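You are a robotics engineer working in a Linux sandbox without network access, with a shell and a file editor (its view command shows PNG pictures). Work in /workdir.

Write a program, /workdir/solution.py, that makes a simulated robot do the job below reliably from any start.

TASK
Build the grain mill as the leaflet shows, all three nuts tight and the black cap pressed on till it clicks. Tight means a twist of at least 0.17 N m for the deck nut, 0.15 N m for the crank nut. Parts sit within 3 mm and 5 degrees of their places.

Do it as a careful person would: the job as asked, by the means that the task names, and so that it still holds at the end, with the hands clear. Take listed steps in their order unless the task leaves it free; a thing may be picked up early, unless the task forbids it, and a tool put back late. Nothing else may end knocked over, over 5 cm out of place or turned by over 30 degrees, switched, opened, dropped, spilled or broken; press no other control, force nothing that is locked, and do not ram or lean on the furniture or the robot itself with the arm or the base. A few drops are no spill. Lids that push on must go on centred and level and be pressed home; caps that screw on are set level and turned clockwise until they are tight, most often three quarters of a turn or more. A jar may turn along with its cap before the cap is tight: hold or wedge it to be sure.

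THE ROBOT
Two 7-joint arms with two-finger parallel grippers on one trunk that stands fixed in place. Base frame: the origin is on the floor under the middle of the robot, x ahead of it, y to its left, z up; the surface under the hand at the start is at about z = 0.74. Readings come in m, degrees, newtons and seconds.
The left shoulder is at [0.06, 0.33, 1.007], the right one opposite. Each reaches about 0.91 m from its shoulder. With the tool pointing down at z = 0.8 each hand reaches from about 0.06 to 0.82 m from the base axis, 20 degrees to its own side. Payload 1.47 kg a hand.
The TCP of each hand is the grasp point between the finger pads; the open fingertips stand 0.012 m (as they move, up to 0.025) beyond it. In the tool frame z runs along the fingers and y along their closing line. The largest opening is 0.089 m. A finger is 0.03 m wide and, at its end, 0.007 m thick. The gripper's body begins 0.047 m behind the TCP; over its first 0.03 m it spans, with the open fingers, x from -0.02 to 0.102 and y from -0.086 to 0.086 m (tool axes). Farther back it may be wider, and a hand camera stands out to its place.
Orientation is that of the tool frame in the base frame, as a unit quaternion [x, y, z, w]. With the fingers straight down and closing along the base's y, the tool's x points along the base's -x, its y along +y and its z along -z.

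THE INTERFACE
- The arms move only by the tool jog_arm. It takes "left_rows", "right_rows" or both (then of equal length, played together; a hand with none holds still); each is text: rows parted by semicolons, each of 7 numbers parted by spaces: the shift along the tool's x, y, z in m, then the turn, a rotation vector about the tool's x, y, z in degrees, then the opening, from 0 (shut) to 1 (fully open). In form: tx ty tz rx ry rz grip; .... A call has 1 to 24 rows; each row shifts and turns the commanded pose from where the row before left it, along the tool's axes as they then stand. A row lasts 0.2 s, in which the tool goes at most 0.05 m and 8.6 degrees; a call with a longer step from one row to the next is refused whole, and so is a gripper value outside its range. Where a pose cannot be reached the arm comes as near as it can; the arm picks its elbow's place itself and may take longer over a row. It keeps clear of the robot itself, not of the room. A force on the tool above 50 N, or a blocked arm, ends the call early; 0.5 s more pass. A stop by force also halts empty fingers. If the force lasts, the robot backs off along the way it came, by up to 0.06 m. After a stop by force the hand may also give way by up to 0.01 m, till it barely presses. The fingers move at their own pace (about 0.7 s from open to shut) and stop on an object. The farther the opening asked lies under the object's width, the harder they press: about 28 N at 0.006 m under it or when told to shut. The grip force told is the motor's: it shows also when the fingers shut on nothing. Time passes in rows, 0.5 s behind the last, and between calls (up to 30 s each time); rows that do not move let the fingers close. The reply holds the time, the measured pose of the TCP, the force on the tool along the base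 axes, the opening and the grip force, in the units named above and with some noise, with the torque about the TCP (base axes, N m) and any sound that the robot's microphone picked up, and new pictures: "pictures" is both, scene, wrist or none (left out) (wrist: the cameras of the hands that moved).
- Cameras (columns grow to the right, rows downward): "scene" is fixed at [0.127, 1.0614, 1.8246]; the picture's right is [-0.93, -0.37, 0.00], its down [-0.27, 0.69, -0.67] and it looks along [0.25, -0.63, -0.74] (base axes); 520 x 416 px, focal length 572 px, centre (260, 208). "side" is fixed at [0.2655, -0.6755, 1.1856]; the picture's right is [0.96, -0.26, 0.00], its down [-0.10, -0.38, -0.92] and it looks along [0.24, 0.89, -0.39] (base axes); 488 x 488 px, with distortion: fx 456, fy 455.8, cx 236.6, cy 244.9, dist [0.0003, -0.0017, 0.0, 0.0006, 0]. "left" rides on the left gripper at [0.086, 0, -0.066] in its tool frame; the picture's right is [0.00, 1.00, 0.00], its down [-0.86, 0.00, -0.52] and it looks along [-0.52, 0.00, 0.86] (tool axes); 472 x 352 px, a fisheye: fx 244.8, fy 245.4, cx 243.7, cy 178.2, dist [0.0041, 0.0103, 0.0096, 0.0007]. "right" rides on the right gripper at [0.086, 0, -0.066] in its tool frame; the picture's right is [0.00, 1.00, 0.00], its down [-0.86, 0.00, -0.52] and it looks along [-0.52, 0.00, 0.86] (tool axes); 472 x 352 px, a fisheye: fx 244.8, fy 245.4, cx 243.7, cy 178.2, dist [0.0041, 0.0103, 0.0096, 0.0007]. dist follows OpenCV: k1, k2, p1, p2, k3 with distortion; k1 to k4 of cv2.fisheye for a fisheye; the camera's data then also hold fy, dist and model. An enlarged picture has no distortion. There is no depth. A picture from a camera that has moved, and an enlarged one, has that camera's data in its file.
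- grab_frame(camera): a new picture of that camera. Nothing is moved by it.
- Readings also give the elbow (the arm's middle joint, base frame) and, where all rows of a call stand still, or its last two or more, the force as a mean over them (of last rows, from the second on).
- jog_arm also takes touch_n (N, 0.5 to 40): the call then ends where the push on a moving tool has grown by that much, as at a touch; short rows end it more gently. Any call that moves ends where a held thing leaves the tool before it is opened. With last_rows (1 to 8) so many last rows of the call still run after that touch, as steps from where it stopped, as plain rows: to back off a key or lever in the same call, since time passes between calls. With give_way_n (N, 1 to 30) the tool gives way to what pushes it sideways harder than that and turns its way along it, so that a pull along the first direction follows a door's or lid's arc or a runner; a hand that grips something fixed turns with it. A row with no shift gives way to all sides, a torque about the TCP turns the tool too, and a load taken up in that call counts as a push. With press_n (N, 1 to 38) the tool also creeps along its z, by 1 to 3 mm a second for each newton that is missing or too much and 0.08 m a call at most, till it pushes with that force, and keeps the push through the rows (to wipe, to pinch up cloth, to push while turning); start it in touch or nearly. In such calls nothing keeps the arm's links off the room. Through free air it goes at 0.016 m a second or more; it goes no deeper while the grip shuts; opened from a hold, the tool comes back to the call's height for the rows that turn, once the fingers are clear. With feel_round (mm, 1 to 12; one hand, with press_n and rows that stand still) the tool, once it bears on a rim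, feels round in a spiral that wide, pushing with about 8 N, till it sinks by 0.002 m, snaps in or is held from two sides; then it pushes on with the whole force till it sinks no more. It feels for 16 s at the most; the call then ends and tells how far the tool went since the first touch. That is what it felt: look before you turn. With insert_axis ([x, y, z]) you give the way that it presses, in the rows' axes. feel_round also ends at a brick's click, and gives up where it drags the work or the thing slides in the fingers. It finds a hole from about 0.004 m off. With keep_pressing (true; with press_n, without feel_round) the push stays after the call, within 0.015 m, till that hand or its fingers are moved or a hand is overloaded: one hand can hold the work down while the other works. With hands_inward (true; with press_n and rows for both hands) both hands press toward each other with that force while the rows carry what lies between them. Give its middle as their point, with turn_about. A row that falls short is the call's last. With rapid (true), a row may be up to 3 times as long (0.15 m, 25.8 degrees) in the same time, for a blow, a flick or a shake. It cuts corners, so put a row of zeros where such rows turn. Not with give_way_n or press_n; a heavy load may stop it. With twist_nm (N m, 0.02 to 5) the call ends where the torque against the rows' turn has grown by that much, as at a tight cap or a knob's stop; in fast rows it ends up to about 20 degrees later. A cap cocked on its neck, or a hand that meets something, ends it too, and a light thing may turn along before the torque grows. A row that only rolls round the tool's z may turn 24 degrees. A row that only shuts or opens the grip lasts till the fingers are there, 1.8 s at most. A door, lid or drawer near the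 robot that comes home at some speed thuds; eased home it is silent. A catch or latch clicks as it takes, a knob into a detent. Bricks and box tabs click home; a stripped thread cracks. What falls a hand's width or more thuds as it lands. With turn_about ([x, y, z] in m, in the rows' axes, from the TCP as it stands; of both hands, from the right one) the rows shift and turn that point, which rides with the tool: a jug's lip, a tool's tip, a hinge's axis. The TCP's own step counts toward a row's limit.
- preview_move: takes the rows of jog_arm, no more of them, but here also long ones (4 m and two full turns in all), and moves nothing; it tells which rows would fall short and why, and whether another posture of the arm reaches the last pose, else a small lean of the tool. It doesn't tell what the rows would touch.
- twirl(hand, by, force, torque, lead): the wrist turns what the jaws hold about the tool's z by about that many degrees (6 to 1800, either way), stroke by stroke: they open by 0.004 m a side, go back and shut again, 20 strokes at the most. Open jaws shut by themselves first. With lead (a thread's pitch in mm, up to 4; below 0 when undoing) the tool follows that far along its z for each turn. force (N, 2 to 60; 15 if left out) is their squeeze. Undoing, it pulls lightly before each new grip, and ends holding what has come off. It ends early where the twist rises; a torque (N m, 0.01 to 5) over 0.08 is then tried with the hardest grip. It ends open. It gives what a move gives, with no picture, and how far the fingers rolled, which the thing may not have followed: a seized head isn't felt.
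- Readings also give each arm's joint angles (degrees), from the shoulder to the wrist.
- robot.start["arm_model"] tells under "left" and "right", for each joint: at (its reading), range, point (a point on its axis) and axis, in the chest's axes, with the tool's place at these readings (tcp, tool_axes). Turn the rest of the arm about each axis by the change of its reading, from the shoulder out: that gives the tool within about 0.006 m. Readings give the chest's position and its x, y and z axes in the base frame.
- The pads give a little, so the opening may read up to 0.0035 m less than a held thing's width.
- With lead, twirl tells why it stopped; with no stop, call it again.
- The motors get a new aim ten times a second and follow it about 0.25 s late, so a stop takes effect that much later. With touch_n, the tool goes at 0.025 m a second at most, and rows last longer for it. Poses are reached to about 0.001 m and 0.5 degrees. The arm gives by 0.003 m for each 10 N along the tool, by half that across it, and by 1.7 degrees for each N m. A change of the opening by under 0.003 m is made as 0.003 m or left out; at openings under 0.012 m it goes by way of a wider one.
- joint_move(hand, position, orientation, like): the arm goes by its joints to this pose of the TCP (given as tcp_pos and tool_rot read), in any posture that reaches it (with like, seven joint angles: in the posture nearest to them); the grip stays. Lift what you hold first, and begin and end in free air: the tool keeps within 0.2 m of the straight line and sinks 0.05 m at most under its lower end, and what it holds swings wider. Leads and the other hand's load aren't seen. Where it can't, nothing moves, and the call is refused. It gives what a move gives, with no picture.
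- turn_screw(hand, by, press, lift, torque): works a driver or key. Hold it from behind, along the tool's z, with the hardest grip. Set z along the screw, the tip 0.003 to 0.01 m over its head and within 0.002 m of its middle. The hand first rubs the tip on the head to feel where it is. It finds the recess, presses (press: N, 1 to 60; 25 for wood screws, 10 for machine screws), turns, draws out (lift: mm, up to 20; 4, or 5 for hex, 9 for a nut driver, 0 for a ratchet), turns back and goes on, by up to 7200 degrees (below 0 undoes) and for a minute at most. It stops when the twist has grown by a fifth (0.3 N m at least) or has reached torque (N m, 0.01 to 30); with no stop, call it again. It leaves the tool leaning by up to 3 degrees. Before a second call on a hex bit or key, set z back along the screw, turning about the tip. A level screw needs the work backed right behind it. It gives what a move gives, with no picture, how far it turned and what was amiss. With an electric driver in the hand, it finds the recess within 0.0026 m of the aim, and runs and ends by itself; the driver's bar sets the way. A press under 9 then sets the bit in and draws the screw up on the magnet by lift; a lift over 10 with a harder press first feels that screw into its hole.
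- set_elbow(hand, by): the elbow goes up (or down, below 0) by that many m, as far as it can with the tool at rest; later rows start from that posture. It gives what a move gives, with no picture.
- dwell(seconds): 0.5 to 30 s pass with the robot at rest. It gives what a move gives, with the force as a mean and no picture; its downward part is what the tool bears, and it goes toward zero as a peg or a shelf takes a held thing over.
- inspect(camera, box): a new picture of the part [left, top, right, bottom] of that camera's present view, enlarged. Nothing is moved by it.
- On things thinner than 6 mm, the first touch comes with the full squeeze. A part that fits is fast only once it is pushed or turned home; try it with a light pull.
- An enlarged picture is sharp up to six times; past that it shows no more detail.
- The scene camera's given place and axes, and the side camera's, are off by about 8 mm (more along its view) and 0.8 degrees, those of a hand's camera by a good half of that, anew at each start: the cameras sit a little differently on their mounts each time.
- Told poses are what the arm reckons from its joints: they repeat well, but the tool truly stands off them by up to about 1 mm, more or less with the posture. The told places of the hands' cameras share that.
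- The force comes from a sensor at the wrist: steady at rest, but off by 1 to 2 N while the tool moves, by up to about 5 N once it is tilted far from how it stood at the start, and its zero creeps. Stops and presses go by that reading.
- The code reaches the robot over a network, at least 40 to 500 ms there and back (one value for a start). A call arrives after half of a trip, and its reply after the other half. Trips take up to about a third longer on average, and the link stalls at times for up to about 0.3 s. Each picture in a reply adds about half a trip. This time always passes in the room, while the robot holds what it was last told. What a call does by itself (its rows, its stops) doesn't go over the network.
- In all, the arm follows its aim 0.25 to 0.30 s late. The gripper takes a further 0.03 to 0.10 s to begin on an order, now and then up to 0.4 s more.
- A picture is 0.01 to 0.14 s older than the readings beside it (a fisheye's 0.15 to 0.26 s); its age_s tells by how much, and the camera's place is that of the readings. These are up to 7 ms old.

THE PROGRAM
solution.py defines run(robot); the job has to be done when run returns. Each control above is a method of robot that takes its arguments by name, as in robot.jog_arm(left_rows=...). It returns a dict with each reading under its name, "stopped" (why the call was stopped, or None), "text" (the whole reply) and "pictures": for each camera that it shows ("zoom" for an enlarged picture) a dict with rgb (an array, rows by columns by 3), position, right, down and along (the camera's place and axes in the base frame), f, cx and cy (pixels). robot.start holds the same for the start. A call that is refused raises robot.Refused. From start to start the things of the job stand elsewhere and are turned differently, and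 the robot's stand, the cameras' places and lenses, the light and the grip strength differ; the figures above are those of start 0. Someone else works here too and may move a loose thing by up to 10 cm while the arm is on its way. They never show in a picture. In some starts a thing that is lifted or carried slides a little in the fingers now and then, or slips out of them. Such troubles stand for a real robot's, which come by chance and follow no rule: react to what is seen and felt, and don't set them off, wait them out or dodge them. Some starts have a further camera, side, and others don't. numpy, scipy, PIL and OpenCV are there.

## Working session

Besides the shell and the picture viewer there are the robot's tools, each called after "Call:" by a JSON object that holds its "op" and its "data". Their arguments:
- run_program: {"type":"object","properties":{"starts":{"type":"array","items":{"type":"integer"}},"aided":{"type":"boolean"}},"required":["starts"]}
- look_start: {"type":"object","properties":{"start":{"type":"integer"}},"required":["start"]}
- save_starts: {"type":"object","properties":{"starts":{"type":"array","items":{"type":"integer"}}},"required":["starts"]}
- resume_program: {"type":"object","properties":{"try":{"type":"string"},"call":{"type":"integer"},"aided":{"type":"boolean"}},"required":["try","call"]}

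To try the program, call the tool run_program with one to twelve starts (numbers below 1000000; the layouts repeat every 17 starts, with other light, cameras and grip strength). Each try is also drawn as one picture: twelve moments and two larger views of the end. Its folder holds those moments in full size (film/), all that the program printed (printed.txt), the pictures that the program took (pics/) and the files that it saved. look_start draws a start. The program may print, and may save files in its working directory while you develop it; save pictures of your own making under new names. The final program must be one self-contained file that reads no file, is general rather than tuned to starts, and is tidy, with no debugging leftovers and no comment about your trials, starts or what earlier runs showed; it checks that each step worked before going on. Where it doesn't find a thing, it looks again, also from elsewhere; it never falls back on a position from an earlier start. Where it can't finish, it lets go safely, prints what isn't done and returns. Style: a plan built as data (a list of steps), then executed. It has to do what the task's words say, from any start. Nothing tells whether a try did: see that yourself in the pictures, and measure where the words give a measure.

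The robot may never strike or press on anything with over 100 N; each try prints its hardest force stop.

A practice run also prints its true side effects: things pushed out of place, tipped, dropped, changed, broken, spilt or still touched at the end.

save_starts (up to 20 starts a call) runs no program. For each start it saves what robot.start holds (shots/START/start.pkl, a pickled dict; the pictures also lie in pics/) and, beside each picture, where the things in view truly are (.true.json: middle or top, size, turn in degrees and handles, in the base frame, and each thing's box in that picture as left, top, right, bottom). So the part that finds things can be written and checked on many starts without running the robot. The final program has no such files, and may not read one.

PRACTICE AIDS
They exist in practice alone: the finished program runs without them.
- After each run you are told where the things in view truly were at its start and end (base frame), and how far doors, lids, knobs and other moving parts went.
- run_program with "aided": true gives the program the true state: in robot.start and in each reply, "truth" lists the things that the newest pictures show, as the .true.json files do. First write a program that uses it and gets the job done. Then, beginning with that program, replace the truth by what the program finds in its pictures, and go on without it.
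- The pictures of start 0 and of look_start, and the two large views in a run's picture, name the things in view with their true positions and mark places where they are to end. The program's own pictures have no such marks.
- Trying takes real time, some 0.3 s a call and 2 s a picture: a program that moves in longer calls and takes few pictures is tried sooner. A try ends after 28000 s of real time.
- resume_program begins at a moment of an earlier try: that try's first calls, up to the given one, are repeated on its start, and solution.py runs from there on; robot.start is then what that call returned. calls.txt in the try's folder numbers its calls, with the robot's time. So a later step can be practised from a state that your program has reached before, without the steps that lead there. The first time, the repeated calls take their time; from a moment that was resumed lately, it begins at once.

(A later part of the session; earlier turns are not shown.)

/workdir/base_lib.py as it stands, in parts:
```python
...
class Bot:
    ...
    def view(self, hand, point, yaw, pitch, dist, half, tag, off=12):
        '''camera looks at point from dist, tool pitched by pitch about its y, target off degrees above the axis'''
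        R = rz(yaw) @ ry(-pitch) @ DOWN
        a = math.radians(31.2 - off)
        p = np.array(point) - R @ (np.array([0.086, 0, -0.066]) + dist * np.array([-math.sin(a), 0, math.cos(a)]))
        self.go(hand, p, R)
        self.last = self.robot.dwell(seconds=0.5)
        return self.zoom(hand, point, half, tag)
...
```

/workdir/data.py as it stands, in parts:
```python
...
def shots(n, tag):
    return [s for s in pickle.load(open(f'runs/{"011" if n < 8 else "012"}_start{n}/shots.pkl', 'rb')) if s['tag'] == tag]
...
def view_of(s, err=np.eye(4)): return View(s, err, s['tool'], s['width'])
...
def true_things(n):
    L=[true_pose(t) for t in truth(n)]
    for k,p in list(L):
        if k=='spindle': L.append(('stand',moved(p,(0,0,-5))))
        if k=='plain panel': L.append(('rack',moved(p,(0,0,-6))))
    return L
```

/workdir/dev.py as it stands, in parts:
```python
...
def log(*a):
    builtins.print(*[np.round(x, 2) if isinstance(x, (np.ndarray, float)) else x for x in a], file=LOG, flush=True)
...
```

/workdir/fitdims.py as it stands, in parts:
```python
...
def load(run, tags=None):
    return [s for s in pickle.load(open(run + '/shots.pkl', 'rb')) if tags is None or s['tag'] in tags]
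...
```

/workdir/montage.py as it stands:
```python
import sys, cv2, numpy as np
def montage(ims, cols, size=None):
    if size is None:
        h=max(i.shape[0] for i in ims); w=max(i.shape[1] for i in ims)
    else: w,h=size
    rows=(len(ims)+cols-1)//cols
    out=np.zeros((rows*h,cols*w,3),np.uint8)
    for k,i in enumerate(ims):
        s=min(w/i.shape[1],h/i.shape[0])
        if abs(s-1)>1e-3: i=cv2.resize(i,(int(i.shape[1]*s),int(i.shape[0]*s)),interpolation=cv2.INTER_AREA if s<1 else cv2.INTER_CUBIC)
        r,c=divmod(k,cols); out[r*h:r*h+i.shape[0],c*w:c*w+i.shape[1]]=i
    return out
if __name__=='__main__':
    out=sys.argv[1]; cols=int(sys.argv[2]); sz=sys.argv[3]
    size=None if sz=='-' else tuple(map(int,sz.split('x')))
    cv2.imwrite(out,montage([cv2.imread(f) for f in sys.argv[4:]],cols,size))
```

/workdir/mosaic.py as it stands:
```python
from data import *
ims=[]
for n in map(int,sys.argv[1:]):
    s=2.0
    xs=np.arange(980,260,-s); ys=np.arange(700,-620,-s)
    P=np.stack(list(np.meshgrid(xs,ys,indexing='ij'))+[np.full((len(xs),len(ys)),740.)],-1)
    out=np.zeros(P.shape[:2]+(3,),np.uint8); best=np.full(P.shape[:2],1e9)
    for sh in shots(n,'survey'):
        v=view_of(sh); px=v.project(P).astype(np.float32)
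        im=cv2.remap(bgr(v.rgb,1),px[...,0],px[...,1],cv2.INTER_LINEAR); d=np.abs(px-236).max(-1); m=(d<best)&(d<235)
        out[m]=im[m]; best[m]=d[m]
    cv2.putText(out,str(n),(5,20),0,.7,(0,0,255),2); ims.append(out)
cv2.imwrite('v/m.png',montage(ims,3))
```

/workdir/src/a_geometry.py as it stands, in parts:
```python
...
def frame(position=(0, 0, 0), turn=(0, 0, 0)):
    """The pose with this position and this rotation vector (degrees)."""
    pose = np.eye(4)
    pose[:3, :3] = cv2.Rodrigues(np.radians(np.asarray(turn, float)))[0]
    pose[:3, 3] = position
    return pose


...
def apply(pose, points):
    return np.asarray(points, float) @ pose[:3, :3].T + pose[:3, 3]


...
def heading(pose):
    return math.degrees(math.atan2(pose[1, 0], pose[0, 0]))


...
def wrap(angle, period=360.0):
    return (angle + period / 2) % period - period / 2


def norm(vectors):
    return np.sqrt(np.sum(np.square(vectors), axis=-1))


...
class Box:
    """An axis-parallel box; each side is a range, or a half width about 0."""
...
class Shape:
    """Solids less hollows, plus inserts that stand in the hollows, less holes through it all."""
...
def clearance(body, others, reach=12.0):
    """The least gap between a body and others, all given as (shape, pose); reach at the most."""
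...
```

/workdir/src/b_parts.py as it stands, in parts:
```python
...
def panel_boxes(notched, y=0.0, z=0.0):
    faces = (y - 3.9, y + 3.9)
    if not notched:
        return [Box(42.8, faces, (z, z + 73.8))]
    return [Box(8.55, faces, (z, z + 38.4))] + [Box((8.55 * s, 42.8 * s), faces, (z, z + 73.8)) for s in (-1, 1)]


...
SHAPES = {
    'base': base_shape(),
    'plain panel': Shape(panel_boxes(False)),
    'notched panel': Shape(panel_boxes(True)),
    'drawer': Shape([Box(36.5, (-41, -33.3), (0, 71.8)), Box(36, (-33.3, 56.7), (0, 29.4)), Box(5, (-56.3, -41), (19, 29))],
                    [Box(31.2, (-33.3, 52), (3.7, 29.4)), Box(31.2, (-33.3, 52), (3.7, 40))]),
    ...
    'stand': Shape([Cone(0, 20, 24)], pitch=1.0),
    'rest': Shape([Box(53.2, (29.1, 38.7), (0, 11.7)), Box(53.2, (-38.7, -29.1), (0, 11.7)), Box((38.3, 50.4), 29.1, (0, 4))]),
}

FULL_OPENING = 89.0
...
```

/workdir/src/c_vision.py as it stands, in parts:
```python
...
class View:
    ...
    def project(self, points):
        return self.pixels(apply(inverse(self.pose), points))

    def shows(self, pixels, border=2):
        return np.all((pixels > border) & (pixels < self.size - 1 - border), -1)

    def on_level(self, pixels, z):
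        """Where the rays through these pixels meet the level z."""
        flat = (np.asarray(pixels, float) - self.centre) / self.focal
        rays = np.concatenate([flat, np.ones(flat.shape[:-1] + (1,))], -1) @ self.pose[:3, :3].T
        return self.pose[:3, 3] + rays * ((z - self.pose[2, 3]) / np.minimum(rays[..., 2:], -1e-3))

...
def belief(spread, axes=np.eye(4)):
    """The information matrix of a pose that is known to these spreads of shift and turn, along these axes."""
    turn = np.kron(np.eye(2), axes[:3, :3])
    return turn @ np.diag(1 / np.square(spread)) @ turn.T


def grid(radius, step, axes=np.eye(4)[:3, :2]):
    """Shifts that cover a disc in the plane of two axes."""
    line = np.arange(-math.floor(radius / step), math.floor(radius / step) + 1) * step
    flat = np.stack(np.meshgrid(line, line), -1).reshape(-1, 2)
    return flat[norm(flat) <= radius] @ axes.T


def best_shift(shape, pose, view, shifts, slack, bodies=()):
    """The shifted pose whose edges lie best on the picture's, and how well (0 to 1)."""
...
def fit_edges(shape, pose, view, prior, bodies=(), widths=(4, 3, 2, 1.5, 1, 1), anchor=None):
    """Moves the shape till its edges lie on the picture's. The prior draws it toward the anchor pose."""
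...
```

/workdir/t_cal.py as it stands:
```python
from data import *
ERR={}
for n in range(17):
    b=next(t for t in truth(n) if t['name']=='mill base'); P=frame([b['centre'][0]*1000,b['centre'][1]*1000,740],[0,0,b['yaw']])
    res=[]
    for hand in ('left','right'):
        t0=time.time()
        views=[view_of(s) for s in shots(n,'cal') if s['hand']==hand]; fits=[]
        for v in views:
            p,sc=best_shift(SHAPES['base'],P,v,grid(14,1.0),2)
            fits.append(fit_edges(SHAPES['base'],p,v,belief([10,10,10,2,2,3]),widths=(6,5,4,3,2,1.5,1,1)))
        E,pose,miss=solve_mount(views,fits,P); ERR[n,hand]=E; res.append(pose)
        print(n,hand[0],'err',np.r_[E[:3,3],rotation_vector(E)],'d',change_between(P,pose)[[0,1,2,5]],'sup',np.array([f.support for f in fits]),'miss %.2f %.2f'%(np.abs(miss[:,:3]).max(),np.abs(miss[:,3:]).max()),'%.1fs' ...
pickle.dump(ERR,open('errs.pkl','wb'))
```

```bash
cd /workdir && cat > src/d_find.py <<'E'


# ----------------------------------------------------------------------------
# Finding things on the table
# ----------------------------------------------------------------------------

TABLE = 740.0

# Brightness, redness and blueness as log ratios to the table's: means, then spreads.
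PAINTS = {
    'table': ((-0.1, 0.0, 0.0), (0.3, 0.02, 0.022)),
    'light wood': ((-0.45, 0.31, -0.19), (0.35, 0.04, 0.04)),
    'dark wood': ((-1.05, 0.35, -0.09), (0.35, 0.06, 0.07)),
    'green': ((-0.75, -0.13, 0.04), (0.25, 0.045, 0.04)),
    'steel': ((-0.1, 0.1, 0.14), (0.4, 0.035, 0.04)),
    'iron': ((-0.7, 0.05, 0.13), (0.3, 0.04, 0.06)),
    'black': ((-1.3, 0.06, 0.14), (0.3, 0.06, 0.07)),
    'brass': ((-0.35, 0.26, -0.58), (0.5, 0.1, 0.14)),
    'copper': ((-1.1, 0.8, -0.47), (0.4, 0.16, 0.16)),
    'red': ((-0.9, 0.8, 0.05), (0.3, 0.2, 0.06)),
}

# Each thing's paint, and the least turn about its axis that leaves its look the same (0: round).
LOOKS = {
    'base': ('green', 360), 'loaded rack': ('light wood', 180), 'drawer': ('dark wood', 360),
    'bridge': ('steel', 180), 'stand': ('dark wood', 0), 'gap ring': ('red', 0), 'cone burr': ('iron', 90),
    'deck': ('light wood', 180), 'ring burr': ('iron', 0), 'deck nut': ('brass', 0), 'hopper': ('copper', 180),
    'sleeve': ('brass', 0), 'crank': ('green', 360), 'crank nut': ('steel', 0), 'crank grip': ('dark wood', 0),
    'cap': ('black', 0),
}

STANDING = belief([8, 8, 0.5, 0.1, 0.1, 5])
PROPPED = belief([8, 8, 8, 6, 6, 5])


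def paint_masks(view):
    """For each paint, which pixels may show it."""
    logs = np.log(cv2.GaussianBlur(view.rgb.astype(np.float32), (0, 0), 0.9) + 8)
    tints = np.stack([logs[..., 1], logs[..., 0] - logs[..., 1], logs[..., 2] - logs[..., 1]], -1)
    some = tints[::4, ::4].reshape(-1, 3)
    green = some[(some[:, 1] < -0.03) & (some[:, 2] < 0.05) & (some[:, 0] > np.percentile(some[:, 0], 30))]
    tints -= np.median(green if len(green) else some, 0)
    off = {name: norm((tints - np.float32(mean)) / np.float32(spread)) for name, (mean, spread) in PAINTS.items()}
    return {name: (far < 3.2) & (far <= off['table']) for name, far in off.items()}


def blobs(mask, least, most):
    """The pixels of each patch of the mask whose area lies between these."""
    mask = cv2.morphologyEx(mask.astype(np.uint8), cv2.MORPH_OPEN, np.ones((2, 2), np.uint8))
    count, labels, stats, _ = cv2.connectedComponentsWithStats(cv2.morphologyEx(mask, cv2.MORPH_CLOSE, np.ones((3, 3))))
    return [np.argwhere(labels == i)[:, ::-1] for i in range(1, count) if least <= stats[i, cv2.CC_STAT_AREA] <= most]


def square_headings(view, blob):
    """The two headings, short of a quarter turn, along or across which most of a patch's edges run."""
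    near = np.zeros(view.size[::-1], np.uint8)
    near[blob[:, 1], blob[:, 0]] = 1
    rows, columns = np.nonzero(cv2.dilate(near, np.ones((5, 5))))
    gx, gy = (slope[rows, columns] for slope in view.slopes)
    xx, xy, yy = np.sum(gx * gx, 1), np.sum(gx * gy, 1), np.sum(gy * gy, 1)
    across = 0.5 * np.arctan2(2 * xy, xx - yy)
    pixels = np.stack([columns, rows], 1)
    run = view.on_level(pixels + np.stack([-np.sin(across), np.cos(across)], 1), TABLE) - view.on_level(pixels, TABLE)
    votes = np.bincount(np.round(np.degrees(np.arctan2(run[:, 1], run[:, 0]))).astype(int) % 90, np.sqrt(xx + yy), 90)
    votes = sum(np.roll(votes, step) * (3 - abs(step)) for step in range(-2, 3))
    first = int(np.argmax(votes))
    return first, int(np.argmax(votes * (np.abs(wrap(np.arange(90) - first, 90)) > 8)))


def match(shape, pose, view, bodies=()):
    """How well the shape's edges lie on the picture's (0 to 1)."""
    return best_shift(shape, pose, view, np.zeros((1, 3)), 1, bodies)[1]


def surroundings(shape, pose, view, masks, paint):
    """The share of the paint within the shape's outline, and of bare table round it."""
    hull = cv2.convexHull(np.round(view.project(apply(pose, shape.sparse))).astype(np.int32))
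    inside = cv2.fillConvexPoly(np.zeros(view.size[::-1], np.uint8), hull, 1)
    around = cv2.dilate(inside, np.ones((17, 17))) > cv2.dilate(inside, np.ones((7, 7)))
    return masks[paint][inside > 0].mean(), masks['table'][around].mean()


def sightings(kind, view, masks):
    """Each place where the view seems to show this kind of thing standing on the table, as (score, pose)."""
    shape, (paint, period) = SHAPES[kind], LOOKS[kind]
    scale = view.scale(view.on_level(view.centre, TABLE))
    extent = (shape.high - shape.low) / scale
    footprint = extent[0] * extent[1]
    found = []
    for blob in blobs(masks[paint], 0.12 * footprint, 3 * footprint + extent[0] * extent[2]):
        middle = view.on_level(blob.mean(0), TABLE + shape.middle[2])
        if not view.shows(view.project(middle + shape.corners - shape.middle), -20).all():
            continue
        turns = [first + quarter for first in square_headings(view, blob) for quarter in range(0, period, 90)] or [0]
        reach = 5 + 0.4 * shape.radius
        slack = 1 + int(shape.radius / scale > 30) + int(shape.radius / scale > 70)
        tries = [best_shift(shape, frame(middle, (0, 0, turn)) @ frame(-shape.middle), view,
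                            grid(reach, slack * scale), slack) for turn in turns]
        for pose, score in sorted(tries, key=lambda entry: -entry[1])[:4]:
            if score > 0.35:
                pose = fit_edges(shape, pose, view, PROPPED if kind == 'deck' else STANDING,
                                 widths=(slack + 1,) * 2 * slack + (1.5, 1, 1)).pose
                painted, bare = surroundings(shape, pose, view, masks, paint)
                found.append((match(shape, pose, view), pose, painted, bare))
    return found


def leaflets(view, masks):
    """Slabs that stand for the leaflets in view, which lean back from a foot that faces the robot."""
    scale = view.scale(view.on_level(view.centre, TABLE))
    slabs = []
    for blob in blobs(masks['steel'], 4000 / scale ** 2, np.inf):
        x, y, _ = view.on_level(blob, TABLE).T
        foot = np.percentile(x, 0.5)
        left, right = np.percentile(y[x < foot + 25], (0.5, 99.5))
        slabs.append((foot, left, right))
    return slabs
E
python - <<'E'
s=open('/workdir/src/b_parts.py').read()
s=s.replace("""    'rest': Shape([Box(53.2, (29.1, 38.7), (0, 11.7)), Box(53.2, (-38.7, -29.1), (0, 11.7)), Box((38.3, 50.4), 29.1, (0, 4))]),
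}
""","""}
RACK_SLOTS = (-36, 0, 36)
SHAPES['loaded rack'] = Shape(SHAPES['rack'].solids + [box for y in RACK_SLOTS for box in panel_boxes(y != 0, y, 6)], pitch=2.5)
""")
open('/workdir/src/b_parts.py','w').write(s)
E
cat > t_find.py <<'E'
from data import *
import collections
ERR=pickle.load(open('errs.pkl','rb'))
R={}
for n in map(int,sys.argv[2:]):
    t0=time.time(); R[n]=collections.defaultdict(list)
    for i,s in enumerate(shots(n,'survey')):
        v=view_of(s); m=paint_masks(v)
        for k in LOOKS: R[n][k]+=[(*f,i) for f in sightings(k,v,m)]
        R[n]['leaf']+=leaflets(v,m)
    print(n,'%.0fs'%(time.time()-t0),end=' ',flush=True)
pickle.dump(R,open(sys.argv[1],'wb'))
E
cat > t_find2.py <<'E'
from data import *
R={**pickle.load(open('fa.pkl','rb')),**pickle.load(open('fb.pkl','rb'))}
for k in LOOKS:
    good=[];bad=[];yaw=[]
    for n in sorted(R):
        T=[p for kk,p in true_things(n) if kk=={'loaded rack':'rack'}.get(k,k)]
        C=sorted(R[n][k],key=lambda c:-c[0])
        if k in('deck nut','crank nut','cap'):
            U=[]
            for c in C:
                if c[0]>0.55 and c[3]>.3 and all(norm(c[1][:3,3]-u[1][:3,3])>15 for u in U): U.append(c)
            good.append('%d:'%n+','.join('%.2f/%.1f@%d'%(c[0],c[2],c[1][1,3]) for c in U)); continue
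        g=[c for c in C if norm((c[1][:3,3]-T[0][:3,3])[:2])<15]; b=[c for c in C if norm((c[1][:3,3]-T[0][:3,3])[:2])>=15 and c[3]>.3]
        good.append((g[0][0],g[0][2],g[0][3]) if g else (0,0,0)); bad.append((b[0][0],b[0][2]) if b else (0,0))
        yaw.append(wrap(heading(g[0][1])-heading(T[0]),LOOKS[k][1]) if g and LOOKS[k][1] else 0)
    if not bad: print(k,*good); continue
    good=np.array(good);bad=np.array(bad)
    print('%-11s'%k,'true min',good.min(0),'med %.2f'%np.median(good[:,0]),'missing',np.flatnonzero(good[:,0]==0),'false max',bad[bad[:,0].argmax()],'margin %.2f'%(good[:,0]-bad[:,0]).min(),'yaw bad',[(i,round(y)) for i,y in enumerate(yaw) if abs(y)>3])
for n in (0,10,13): print(np.round(R[n]['leaf']).astype(int).tolist())
E
(python t_find.py fa.pkl 0 1 2 3 4 5 6 7 8 & python t_find.py fb.pkl 9 10 11 12 13 14 15 16; wait); echo; python t_find2.py
```

```text
9 24s 0 25s 10 22s 1 26s 11 23s 2 26s 12 24s 3 26s 13 25s 4 21s 14 25s 5 22s 15 24s 6 24s 16 23s 7 21s 8 23s 
base        true min [0. 0. 0.] med 0.73 missing [6 7] false max [0 0] margin 0.00 yaw bad []
loaded rack true min [0.71 0.38 0.84] med 0.78 missing [] false max [0.62 0.27] margin 0.16 yaw bad []
drawer      true min [0.57 0.75 1.  ] med 0.73 missing [] false max [0.71 0.3 ] margin -0.06 yaw bad []
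bridge      true min [0.7  0.62 0.87] med 0.81 missing [] false max [0.8 1. ] margin -0.08 yaw bad []
stand       true min [0.64 0.73 0.9 ] med 0.79 missing [] false max [0.77 0.9 ] margin 0.03 yaw bad []
gap ring    true min [0.79 0.8  1.  ] med 0.87 missing [] false max [0.81 0.35] margin 0.04 yaw bad []
cone burr   true min [0.81 0.76 1.  ] med 0.87 missing [] false max [0.97 0.57] margin -0.12 yaw bad [(0, -16), (1, -14), (2, 19), (3, 13), (4, 15), (5, -28), (6, 14), (7, 6), (8, -25), (9, -4), (10, -15), (11, 12), (12, 9), (14, 19), (15, -11)]
deck        true min [0.79 0.83 0.8 ] med 0.86 missing [] false max [0.7  0.74] margin 0.16 yaw bad []
ring burr   true min [0.64 0.91 0.84] med 0.77 missing [] false max [0.85 0.56] margin -0.06 yaw bad []
deck nut 0:0.92/1.0@97,0.91/1.0@172,0.59/0.6@-205,0.58/0.6@-590,0.58/0.7@-189,0.56/0.1@382 1:0.85/0.9@404,0.83/0.9@133,0.69/0.6@157,0.67/0.1@-149,0.66/0.9@-601,0.59/0.6@346,0.58/0.3@190,0.55/0.4@330 2:0.92/0.9@-181,0.73/0.1@-457,0.67/0.3@-602 3:0.92/1.0@169,0.91/0.9@166,0.65/0.6@-587,0.64/0.6@62,0.59/0.3@260 4:0.96/1.0@-141,0.87/0.9@413,0.63/0.6@5,0.61/0.1@-166,0.56/0.7@-15 5:0.89/0.9@139,0.83/0.9@226,0.57/0.5@-126 6:0.90/0.9@252,0.88/1.0@200,0.65/0.6@-4 7:0.94/0.8@114,0.82/0.9@175,0.60/0.1@377,0.60/0.3@262 8:0.90/0.9@206,0.67/0.2@-146,0.64/0.7@-17,0.62/0.3@90,0.56/0.4@-605 9:0.93/1.0@-122,0.92/1.0@152,0.64/0.7@25,0.61/0.4@170 10:0.89/0.8@-41,0.88/1.0@129 11:0.91/0.9@88,0.90/1.0@188,0.81/0.5@-143,0.70/0.8@88,0.69/0.2@-143,0.62/0.3@258,0.60/0.7@100 12:0.93/0.9@125,0.91/1.0@-106,0.84/0.8@-162,0.79/0.7@173,0.76/0.9@-166,0.65/0.3@-606,0.61/0.3@-26 13:0.88/0.9@123,0.86/1.0@183,0.70/0.2@343,0.68/0.7@22,0.63/0.6@-585 14:0.89/0.9@124,0.89/0.9@55,0.70/0.5@-593,0.69/0.5@-116,0.65/0.4@444,0.59/0.3@321,0.58/0.2@8 15:0.94/1.0@143,0.92/1.0@176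,0.66/0.1@-16,0.63/0.7@414 16:0.91/0.9@38,0.89/0.9@-7,0.77/0.7@-139,0.64/0.2@132,0.62/0.1@-314,0.55/0.3@117
hopper      true min [0.76 0.84 0.98] med 0.85 missing [] false max [0.59 0.14] margin 0.25 yaw bad []
sleeve      true min [0.69 0.68 0.99] med 0.85 missing [] false max [0.86 0.92] margin -0.10 yaw bad []
crank       true min [0.75 0.46 0.95] med 0.83 missing [] false max [0.77 0.73] margin 0.02 yaw bad [(13, 8)]
crank nut 0:0.86/0.8@-80,0.85/0.8@266,0.83/0.2@-14,0.82/0.7@-189,0.80/0.3@132,0.74/0.3@-573,0.72/0.3@-514,0.62/0.2@406,0.59/0.7@-421,0.56/0.9@269 1:0.88/0.9@-256,0.87/0.4@129,0.75/0.4@-606,0.66/0.7@-232,0.62/0.3@39,0.59/0.2@-67 2:0.95/0.9@-315,0.79/0.7@-107,0.70/1.0@-616,0.68/0.6@-600,0.65/0.2@65,0.64/0.2@6,0.64/0.2@-99,0.58/0.8@-601,0.56/0.7@-599 3:0.91/1.0@-180,0.89/0.9@51,0.85/0.7@-248,0.82/0.4@-512,0.75/0.4@-570,0.63/0.8@-419,0.62/0.2@385,0.60/0.3@135,0.59/0.8@-435,0.55/0.2@57 4:0.96/0.9@-358,0.75/0.2@-157,0.74/0.7@150,0.73/0.6@-557,0.73/0.5@133,0.64/0.2@96,0.64/0.6@32,0.63/0.9@180,0.62/0.7@16,0.61/0.2@-24 5:0.85/1.0@-153,0.84/0.7@-45,0.74/0.3@-617,0.70/0.2@123,0.68/0.3@-2,0.66/0.2@120,0.55/0.8@-522 6:0.91/0.9@-210,0.81/0.7@231,0.75/0.4@-563,0.72/0.4@-319,0.65/0.9@432,0.62/0.1@295,0.61/0.2@-37,0.60/0.8@-470 7:0.89/1.0@-122,0.78/0.8@-263,0.69/0.4@-623,0.67/0.3@85 8:0.95/1.0@170,0.89/1.0@-121,0.68/0.4@142,0.67/0.3@-616,0.64/0.7@-221,0.61/0.3@7,0.59/0.1@-336,0.58/0.2@122,0.57/0.7@-132,0.55/0.6@-39 9:0.87/0.8@-183,0.75/0.9@-168,0.74/0.3@141,0.74/0.4@-618,0.71/0.6@55,0.70/0.7@-166,0.63/0.2@-85,0.62/0.2@14,0.61/0.8@-132,0.58/0.8@-529,0.57/0.2@-320 10:0.78/0.7@159,0.77/0.9@-243,0.68/0.2@76,0.67/0.4@-567,0.61/0.2@-256,0.61/0.5@-147,0.59/0.8@155,0.56/1.0@76 11:0.86/0.8@190,0.79/0.4@-564,0.78/0.8@-190,0.72/0.3@-29,0.72/0.8@236,0.67/0.2@331,0.63/0.2@40,0.62/0.7@-470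,0.61/0.2@110,0.60/0.3@-308,0.59/0.5@106,0.59/0.2@168,0.58/0.3@33 12:0.94/1.0@-106,0.88/0.8@-290,0.81/0.5@259,0.73/0.4@-617,0.71/0.3@130,0.60/0.4@-320,0.60/0.2@-183,0.55/0.8@-518 13:0.96/0.6@126,0.86/0.8@-121,0.85/1.0@224,0.78/0.2@-301,0.77/0.3@-510,0.75/0.3@-568,0.61/0.2@161,0.59/0.8@-418,0.58/0.8@-434 14:0.95/1.0@110,0.81/0.7@102,0.78/0.4@-517,0.77/0.4@-576,0.67/0.2@149,0.61/0.7@-422,0.55/0.2@235,0.55/0.2@71 15:0.84/0.7@-170,0.69/0.8@261,0.68/0.3@-564,0.68/0.4@-627,0.65/0.9@-237,0.61/0.2@12,0.57/0.4@-475,0.57/0.2@60 16:0.83/0.9@-26,0.77/0.6@-250,0.69/0.2@86,0.65/0.2@117,0.58/0.2@84,0.57/0.2@13,0.56/0.8@-138
crank grip  true min [0.73 0.72 1.  ] med 0.82 missing [] false max [0.88 0.62] margin 0.00 yaw bad []
cap 0:0.90/0.7@410,0.87/0.4@239,0.80/0.2@-105,0.79/0.2@-424,0.77/0.1@-447,0.77/0.2@-448,0.75/0.2@-427,0.74/0.1@-447,0.74/1.0@-189,0.71/0.9@-153,0.69/0.9@136,0.69/0.1@271,0.68/0.8@-510,0.65/0.2@79,0.64/0.9@-576,0.63/0.1@493,0.63/0.2@-361,0.63/0.2@-362,0.62/0.2@-186,0.62/0.2@-356,0.61/0.2@-360,0.61/0.2@-353,0.61/0.8@-121,0.60/0.1@-349,0.58/0.1@-349,0.58/0.1@-358,0.56/0.2@-390,0.56/0.1@-339,0.56/0.2@191,0.55/0.1@374 1:0.90/0.8@-178,0.80/0.2@-49,0.75/0.2@93,0.73/1.0@-238,0.68/0.1@-508,0.68/0.1@187,0.67/0.4@50,0.66/0.3@65,0.66/0.9@-608,0.65/0.1@267,0.64/0.1@-260,0.64/0.2@-426,0.64/0.5@-142,0.61/0.2@-143,0.60/0.1@385,0.60/0.2@-148,0.60/0.1@339,0.59/0.1@400,0.58/0.2@-450,0.57/0.2@-450,0.57/0.2@-413,0.56/0.2@-426,0.56/0.1@-447,0.56/0.2@327,0.56/0.2@669,0.55/0.1@-35 2:0.84/0.2@-340,0.82/0.7@73,0.81/0.3@119,0.79/1.0@-110,0.77/0.2@-225,0.75/0.2@-294,0.75/0.5@-123,0.70/0.2@-319,0.68/0.0@208,0.66/0.4@-128,0.65/0.4@7,0.61/0.4@571,0.61/0.5@571,0.61/0.4@572,0.61/0.4@12,0.58/0.9@121,0.58/0.9@95,0.57/0.1@-531,0.57/0.9@-164,0.56/0.1@162,0.56/0.9@-194 3:0.92/0.8@-228,0.88/0.2@282,0.87/0.8@389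,0.83/0.1@-445,0.82/0.1@-411,0.82/0.1@143,0.81/0.2@-421,0.81/0.1@-446,0.80/0.1@-445,0.79/0.8@-252,0.77/0.9@-508,0.77/0.3@-429,0.73/0.8@-567,0.72/0.3@-358,0.69/0.2@494,0.69/0.2@-351,0.69/0.3@136,0.69/0.2@-346,0.68/0.1@47,0.68/0.3@-361,0.66/0.2@-351,0.66/0.2@-331,0.66/0.2@-353,0.66/0.2@-356,0.65/0.1@52,0.65/0.2@-336,0.63/0.2@-330,0.62/0.2@-356,0.61/0.1@-319,0.60/0.2@-336,0.60/0.1@324,0.58/0.2@-349 4:0.93/0.9@-113,0.86/0.2@-235,0.80/0.1@-196,0.74/0.2@-273,0.74/0.3@184,0.74/0.2@100,0.70/0.2@-362,0.69/0.6@21,0.67/0.4@-20,0.64/0.2@94,0.63/0.1@-465,0.62/0.0@-76,0.62/0.1@-130,0.61/0.1@-479,0.61/0.2@-478,0.58/0.1@-466,0.58/0.3@624,0.56/0.1@-496,0.55/0.2@21 5:0.85/0.2@106,0.79/0.3@-296,0.77/0.1@143,0.75/0.4@124,0.75/0.8@183,0.75/0.1@160,0.72/0.3@0,0.72/0.1@393,0.70/1.0@-43,0.70/0.1@-294,0.65/0.7@94,0.64/0.2@-435,0.64/0.1@-422,0.63/0.1@-460,0.63/0.2@-158,0.62/0.0@-293,0.61/0.2@-435,0.59/0.1@-465,0.58/0.4@59,0.58/0.2@-458,0.58/0.1@-460,0.57/0.2@-424,0.57/0.1@-460,0.57/0.1@-466,0.56/0.9@-620,0.55/0.1@-466 6:0.88/0.8@299,0.86/0.4@440,0.84/0.9@241,0.83/0.2@180,0.80/0.1@373,0.79/0.2@-462,0.77/0.3@-492,0.75/0.2@-462,0.74/0.1@-36,0.73/0.2@-477,0.73/0.3@-265,0.73/0.9@-561,0.73/0.3@250,0.71/0.4@-314,0.70/0.7@226,0.68/0.2@-413,0.68/0.2@-382,0.67/0.2@-404,0.66/0.1@-381,0.66/0.1@-210,0.64/0.2@-398,0.64/0.3@88,0.63/0.1@-407,0.62/0.2@-414,0.62/0.2@-388,0.60/0.1@-382,0.59/0.1@-409,0.59/0.1@-407,0.58/0.1@-92,0.56/0.6@-617,0.56/0.7@424,0.56/0.3@407,0.56/0.2@-413,0.56/0.1@332 7:0.85/0.8@-195,0.82/0.2@133,0.73/0.2@-108,0.72/0.5@-264,0.69/0.1@91,0.66/0.1@-127,0.66/0.1@-505,0.63/0.2@-135,0.58/0.2@-435,0.58/0.2@-458,0.57/0.9@433,0.57/0.2@-422 8:0.84/0.1@-12,0.80/0.8@-210,0.74/0.3@-73,0.72/0.1@325,0.72/0.1@86,0.72/0.7@-224,0.68/0.4@128,0.68/0.2@166,0.68/0.2@-257,0.67/0.1@263,0.66/0.3@12,0.65/0.3@43,0.65/0.1@-536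,0.64/0.3@-334,0.61/0.7@674,0.60/0.1@-122,0.59/0.1@-527,0.58/0.1@-518,0.58/0.2@-428,0.57/0.1@-491,0.57/0.8@-607,0.57/0.2@-428,0.57/0.2@-416,0.55/0.2@-445 9:0.86/0.2@52,0.84/0.2@-83,0.81/0.8@-79,0.81/0.3@-221,0.80/0.1@-232,0.73/0.9@-185,0.70/0.2@-431,0.68/0.6@144,0.67/1.0@-133,0.67/0.2@-450,0.67/0.1@-493,0.67/0.1@169,0.65/0.2@-432,0.64/0.1@-438,0.63/0.2@-456,0.61/0.2@-460,0.61/0.2@-438,0.60/0.1@-455,0.60/0.1@-421,0.60/0.2@-456,0.59/0.2@-450,0.58/0.1@-450,0.58/0.2@-418,0.57/0.2@-165,0.57/0.2@670,0.56/0.2@-463,0.56/0.2@670 10:0.92/0.9@282,0.86/0.8@-253,0.82/0.2@-63,0.78/0.3@62,0.72/0.2@-258,0.71/0.1@-571,0.68/0.4@78,0.68/0.9@159,0.68/0.8@133,0.68/1.0@-150,0.65/0.3@-44,0.65/0.2@-476,0.63/0.1@79,0.60/0.4@230,0.60/0.1@-361,0.60/0.3@-247,0.57/0.1@-463,0.56/0.1@626,0.55/0.1@-153,0.55/0.2@624,0.55/0.1@-483 11:0.88/0.8@334,0.84/0.1@129,0.84/0.1@235,0.80/0.2@-475,0.79/0.3@-307,0.79/0.1@-257,0.78/0.2@-463,0.78/0.3@-493,0.75/0.3@-484,0.73/0.9@-621,0.72/0.2@-383,0.71/0.2@-408,0.71/1.0@188,0.71/0.2@-399,0.71/0.2@-415,0.70/0.3@35,0.70/0.8@-560,0.69/0.5@240,0.68/0.6@-17,0.67/0.2@-414,0.66/0.1@-409,0.64/0.1@-384,0.64/0.1@-410,0.63/0.2@-389,0.63/0.2@-382,0.63/0.1@447,0.62/0.2@-401,0.62/0.1@-416,0.62/0.2@-194,0.60/0.3@-151,0.59/0.2@-12,0.58/0.9@408,0.58/0.2@-408,0.57/0.3@32,0.57/0.2@397,0.56/0.2@-153 12:0.88/0.8@-178,0.80/0.6@-293,0.78/0.1@-40,0.77/0.3@223,0.74/0.2@-530,0.70/0.1@67,0.67/0.5@133,0.65/0.3@46,0.65/0.2@-429,0.64/0.1@29,0.64/0.1@-113,0.62/0.7@-607,0.61/0.1@675,0.60/0.2@-429,0.60/0.2@-448,0.59/0.2@673,0.59/0.2@-447,0.59/0.1@311,0.57/0.2@-416,0.57/0.2@-417,0.56/0.2@-456,0.56/0.2@-461,0.56/0.1@-455,0.56/0.2@-461,0.56/0.1@-456,0.56/0.8@-246 13:0.95/0.7@-626,0.93/0.8@-129,0.88/0.7@165,0.84/0.8@-511,0.81/0.2@-421,0.81/0.1@-444,0.79/0.3@-439,0.78/0.1@-445,0.78/0.2@-424,0.76/0.1@-162,0.75/0.1@-444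,0.68/0.2@-353,0.68/0.2@-353,0.67/0.7@-563,0.66/0.2@-347,0.66/0.1@-331,0.66/0.2@-359,0.66/0.2@-358,0.66/0.2@-352,0.62/0.2@219,0.62/0.5@568,0.60/0.1@-30,0.59/0.1@337,0.59/0.2@-357,0.59/0.2@521,0.59/0.1@-348,0.58/0.1@86,0.57/0.2@-352,0.56/0.1@-99,0.56/0.1@-337,0.55/0.1@-337 14:0.87/0.3@303,0.85/0.8@240,0.82/0.2@-425,0.80/0.3@174,0.79/0.3@-444,0.78/0.9@115,0.77/0.2@-428,0.77/0.1@-441,0.77/0.1@-449,0.77/0.1@355,0.76/1.0@-134,0.74/0.1@-450,0.74/0.1@-451,0.73/0.8@-513,0.70/0.1@15,0.69/0.1@107,0.67/0.2@-121,0.67/0.9@-580,0.67/0.3@-363,0.66/0.2@-362,0.66/0.2@-358,0.65/0.3@-364,0.65/0.1@68,0.64/0.2@-356,0.64/0.1@-350,0.62/0.1@-343,0.62/0.1@283,0.62/0.2@-356,0.61/0.2@-340,0.61/0.1@321,0.58/0.8@358 15:0.87/0.8@61,0.87/0.6@253,0.79/0.1@181,0.72/0.1@7,0.71/0.9@-171,0.70/0.2@-181,0.69/0.1@207,0.68/0.1@-453,0.68/0.2@-462,0.68/0.2@-206,0.65/0.8@-622,0.62/0.3@81,0.62/0.1@-489,0.60/0.1@-496,0.60/0.2@266,0.59/0.2@435,0.59/0.7@-560,0.58/0.1@-500,0.56/0.5@48,0.56/0.1@409,0.55/0.2@414 16:0.89/0.7@120,0.84/0.1@-216,0.82/0.3@429,0.78/0.2@-198,0.78/0.6@-252,0.75/0.3@-144,0.72/0.2@-557,0.71/0.1@88,0.67/0.3@89,0.66/0.4@6,0.65/0.1@324,0.64/0.2@-475,0.64/0.3@-26,0.63/0.1@414,0.62/0.1@-463,0.61/0.2@-475,0.59/0.3@621,0.59/0.1@-463,0.58/0.5@272,0.58/0.1@330,0.57/0.2@-141,0.56/0.2@622
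[[783, 248, 382], [784, -40, 392], [767, -627, -344], [781, -40, 152]]
[[747, 651, 737], [827, -42, 204], [834, -214, -139], [813, -629, -490], [834, -224, 148]]
[[785, 251, 366], [784, -39, 380], [765, -624, -341], [786, -54, 155]]
```

```bash
cd /workdir && python - <<'E'
s=open('/workdir/src/d_find.py').read()
a=s.index('def surroundings'); b=s.index('def leaflets')
s=s[:a]+'''def patch_of(view, pixels):
    """The convex patch round these pixels, as a mask."""
    hull = cv2.convexHull(np.round(pixels).astype(np.int32))
    return cv2.fillConvexPoly(np.zeros(view.size[::-1], np.uint8), hull, 1)


def bare_share(patch, masks):
    """How much of a band round the patch is bare table."""
    band = cv2.dilate(patch, np.ones((11, 11))) > cv2.dilate(patch, np.ones((5, 5)))
    return masks['table'][band].mean() if band.any() else 0.0


@dataclass
class Sighting:
    kind: str
    pose: np.ndarray
    score: float


def sightings(kind, view, masks):
    """Each place where the view seems to show this kind of thing standing on the table."""
    shape, (paint, period) = SHAPES[kind], LOOKS[kind]
    scale = view.scale(view.on_level(view.centre, TABLE))
    extent = (shape.high - shape.low) / scale
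    footprint = extent[0] * extent[1]
    slack = 1 + int(shape.radius / scale > 30) + int(shape.radius / scale > 70)
    found = []
    for blob in blobs(masks[paint], 0.15 * footprint, 2.5 * footprint + extent[0] * extent[2]):
        middle = view.on_level(blob.mean(0), TABLE + shape.middle[2])
        if not view.shows(blob.mean(0), 0.4 * shape.radius / scale) or bare_share(patch_of(view, blob), masks) < 0.15:
            continue
        turns = [first + quarter for first in square_headings(view, blob) for quarter in range(0, period, 90)] or [0]
        tries = [best_shift(shape, frame(middle, (0, 0, turn)) @ frame(-shape.middle), view,
                            grid(5 + 0.4 * shape.radius, slack * scale), slack) for turn in turns]
        for pose, score in sorted(tries, key=lambda entry: -entry[1])[:4]:
            if score > 0.35:
                pose = fit_edges(shape, pose, view, PROPPED if kind == 'deck' else STANDING,
                                 widths=(slack + 1,) * 2 * slack + (1.5, 1, 1)).pose
                outline = view.project(apply(pose, shape.sparse))
                patch = patch_of(view, outline)
                painted = masks[paint][patch > 0].mean() if patch.any() else 0.0
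                score = match(shape, pose, view) * math.sqrt(painted * view.shows(outline).mean()) * bare_share(patch, masks)
                found.append(Sighting(kind, pose, score))
    return found


def overlap(one, other):
    """Whether two things, given as (shape, pose), cannot both be there."""
    gap = norm((apply(one[1], one[0].middle) - apply(other[1], other[0].middle))[:2])
    return gap < 10 or clearance(one, [other]) < -2.5


'''+s[b:]
open('/workdir/src/d_find.py','w').write(s)
E
cat > t_find.py <<'E'
from data import *
R={}
for n in map(int,sys.argv[2:]):
    t0=time.time(); R[n]=[]
    for i,s in enumerate(shots(n,'survey')):
        v=view_of(s); m=paint_masks(v)
        for k in LOOKS: R[n]+=[(f.kind,f.pose,f.score) for f in sightings(k,v,m)]
    print(n,'%.0fs'%(time.time()-t0),end=' ',flush=True)
pickle.dump(R,open(sys.argv[1],'wb'))
E
cat > t_find2.py <<'E'
from data import *
R={**pickle.load(open('fa.pkl','rb')),**pickle.load(open('fb.pkl','rb'))}
import collections
S=collections.defaultdict(list); F=collections.defaultdict(list)
for n in sorted(R):
    C=sorted(R[n],key=lambda c:-c[2]); A=[]; extra=[]
    for k,p,s in C:
        if s<0.2: break
        if any(overlap((SHAPES[k],p),(SHAPES[a[0]],a[1])) for a in A+extra): continue
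        if sum(a[0]==k for a in A)<(2 if k=='deck nut' else 1): A.append((k,p,s)); S[k].append(s)
        else: extra.append((k,p,s)); F[k].append((round(s,2),n,int(p[0,3]),int(p[1,3])))
    msg=[]
    for k,p in true_things(n):
        k={'rack':'loaded rack'}.get(k,k)
        if k in LOOKS:
            g=[a for a in A if a[0]==k and norm((a[1][:3,3]-p[:3,3])[:2])<15]
            if not g: msg.append('MISS '+k)
            elif LOOKS[k][1]>90 and abs(wrap(heading(g[0][1])-heading(p),LOOKS[k][1]))>3: msg.append('YAW '+k)
    print(n,msg,[(a[0],int(a[1][0,3]),int(a[1][1,3]),round(float(a[2]),2)) for a in A if a[0] in('cap','crank nut')],'nuts',sum(a[0]=='deck nut' for a in A))
for k in LOOKS: print('%-11s min %.2f med %.2f'%(k,min(S[k]),np.median(S[k])),'extra',[(float(f[0]),*f[1:]) for f in sorted(F[k])[::-1][:4]])
E
(python t_find.py fa.pkl 0 1 2 3 4 5 6 7 8 & python t_find.py fb.pkl 9 10 11 12 13 14 15 16; wait); echo; python t_find2.py
```

```text
0 18s 9 18s 1 18s 10 18s 2 16s 11 17s 3 17s 12 21s 4 16s 13 18s 5 19s 14 19s 6 21s 15 17s 7 15s 16 16s 8 16s 
0 [] [('cap', 456, 410, 0.76), ('crank nut', 533, 265, 0.72)] nuts 2
1 [] [('crank nut', 546, -256, 0.85), ('cap', 419, -178, 0.81)] nuts 2
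2 [] [('crank nut', 458, -315, 0.92), ('cap', 679, 74, 0.7)] nuts 2
3 [] [('crank nut', 474, 51, 0.86), ('cap', 513, 389, 0.76)] nuts 2
4 [] [('crank nut', 557, -356, 0.91), ('cap', 541, -113, 0.86)] nuts 2
5 [] [('crank nut', 676, -153, 0.83), ('cap', 679, 183, 0.69)] nuts 2
6 [] [('crank nut', 441, -210, 0.89), ('cap', 462, 299, 0.8)] nuts 2
7 [] [('crank nut', 382, -122, 0.88), ('cap', 520, -195, 0.75)] nuts 2
8 [] [('crank nut', 579, 170, 0.93), ('cap', 618, -211, 0.7)] nuts 2
9 [] [('cap', 630, -81, 0.76), ('crank nut', 733, -168, 0.72)] nuts 2
10 [] [('cap', 527, -253, 0.75), ('crank nut', 604, -243, 0.74)] nuts 2
11 [] [('cap', 483, 334, 0.79), ('crank nut', 835, -190, 0.68)] nuts 2
12 [] [('crank nut', 550, -106, 0.93), ('cap', 433, -178, 0.77)] nuts 2
13 [] [('crank nut', 431, 224, 0.83), ('cap', 430, 165, 0.74)] nuts 2
14 [] [('crank nut', 484, 110, 0.95), ('cap', 458, 240, 0.77)] nuts 2
15 [] [('cap', 527, 61, 0.76), ('crank nut', 681, -237, 0.61)] nuts 2
16 [] [('crank nut', 503, -26, 0.81), ('cap', 530, 119, 0.77)] nuts 2
base        min 0.56 med 0.67 extra []
loaded rack min 0.51 med 0.60 extra []
drawer      min 0.56 med 0.65 extra [(0.45, 3, 647, -550), (0.44, 14, 642, -553), (0.44, 11, 635, 276), (0.43, 13, 643, -547)]
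bridge      min 0.64 med 0.72 extra [(0.23, 16, 499, 132), (0.23, 5, 671, -500), (0.21, 9, 569, -534), (0.2, 13, 670, -444)]
stand       min 0.53 med 0.66 extra [(0.71, 11, 628, 0), (0.31, 15, 679, -572)]
gap ring    min 0.72 med 0.80 extra [(0.81, 11, 420, 132), (0.56, 5, 740, 148), (0.32, 14, 411, 6), (0.29, 6, 406, -138)]
cone burr   min 0.75 med 0.80 extra [(0.45, 0, 509, -15), (0.39, 3, 510, -293), (0.38, 16, 508, 398), (0.38, 16, 507, 271)]
deck        min 0.63 med 0.78 extra [(0.49, 9, 556, 407), (0.37, 14, 690, -580), (0.37, 3, 687, -566), (0.35, 13, 682, -570)]
ring burr   min 0.62 med 0.75 extra [(0.77, 11, 468, 35), (0.42, 13, 662, -422), (0.42, 0, 579, -420), (0.4, 3, 666, -424)]
deck nut    min 0.37 med 0.86 extra [(0.86, 11, 375, 86), (0.78, 1, 679, 133), (0.66, 5, 515, 139), (0.51, 11, 461, 88)]
hopper      min 0.67 med 0.78 extra []
sleeve      min 0.61 med 0.75 extra [(0.76, 11, 476, 98), (0.59, 6, 368, 244), (0.55, 3, 336, 167), (0.54, 16, 419, 48)]
crank       min 0.58 med 0.64 extra [(0.25, 4, 528, -274), (0.24, 2, 554, -294)]
crank nut   min 0.61 med 0.85 extra [(0.39, 15, 539, -567), (0.33, 10, 517, 76), (0.32, 2, 490, -601), (0.32, 0, 449, 269)]
crank grip  min 0.65 med 0.72 extra [(0.28, 2, 582, 287)]
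cap         min 0.69 med 0.76 extra [(0.7, 2, 691, 70), (0.64, 13, 486, -506), (0.61, 3, 491, -508), (0.58, 6, 490, -561)]
```

```bash
cd /workdir
python - <<'E'
exec(open('/workdir/data.py').read())
# leaflet lean: side edge of the paper blob, back-projected on the plane through its foot corner
ERR=pickle.load(open('errs.pkl','rb'))
for n,i in ((0,2),(10,2),(4,2),(8,2),(5,2)):
    s=shots(n,'survey')[i]; v=view_of(s,ERR[n,s['hand']]); m=paint_masks(v)
    b=max(blobs(m['steel'],4000,1e9),key=len); P=v.on_level(b,740); foot=np.percentile(P[:,0],.5); yl=np.percentile(P[P[:,0]<foot+8,1],99.8)
    out=[]
    for dx in (40,80,120):
        q=P[np.abs(P[:,0]-foot-dx)<2]; 
        if not len(q): continue
        q=q[q[:,1].argmax()]; e=v.pose[:3,3]; t=(yl-e[1])/(q[1]-e[1]); r=e+t*(q-e); out.append(np.array([r[0]-foot,r[2]-740]))
    print(n,round(foot),round(yl),v.pose[:3,3],out)
E
```

```text
0 784 387 [ 629.48  202.46 1178.92] [array([23.38, 39.5 ]), array([41.76, 74.  ]), array([ 56.37, 102.9 ])]
10 839 202 [ 632.09  199.38 1184.81] [array([-23.01, 110.91]), array([20.87, 90.28]), array([69.09, 67.62])]
4 783 223 [ 632.82  198.5  1175.2 ] [array([18.79, 52.25]), array([38.22, 81.47]), array([ 54.84, 106.45])]
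8 771 274 [ 625.1   196.42 1175.88] [array([22.21, 41.81]), array([40.57, 76.19]), array([ 55.15, 104.98])]
5 791 251 [ 629.02  202.13 1176.87] [array([19.68, 41.93]), array([36.76, 76.43]), array([ 51.07, 105.32])]
```

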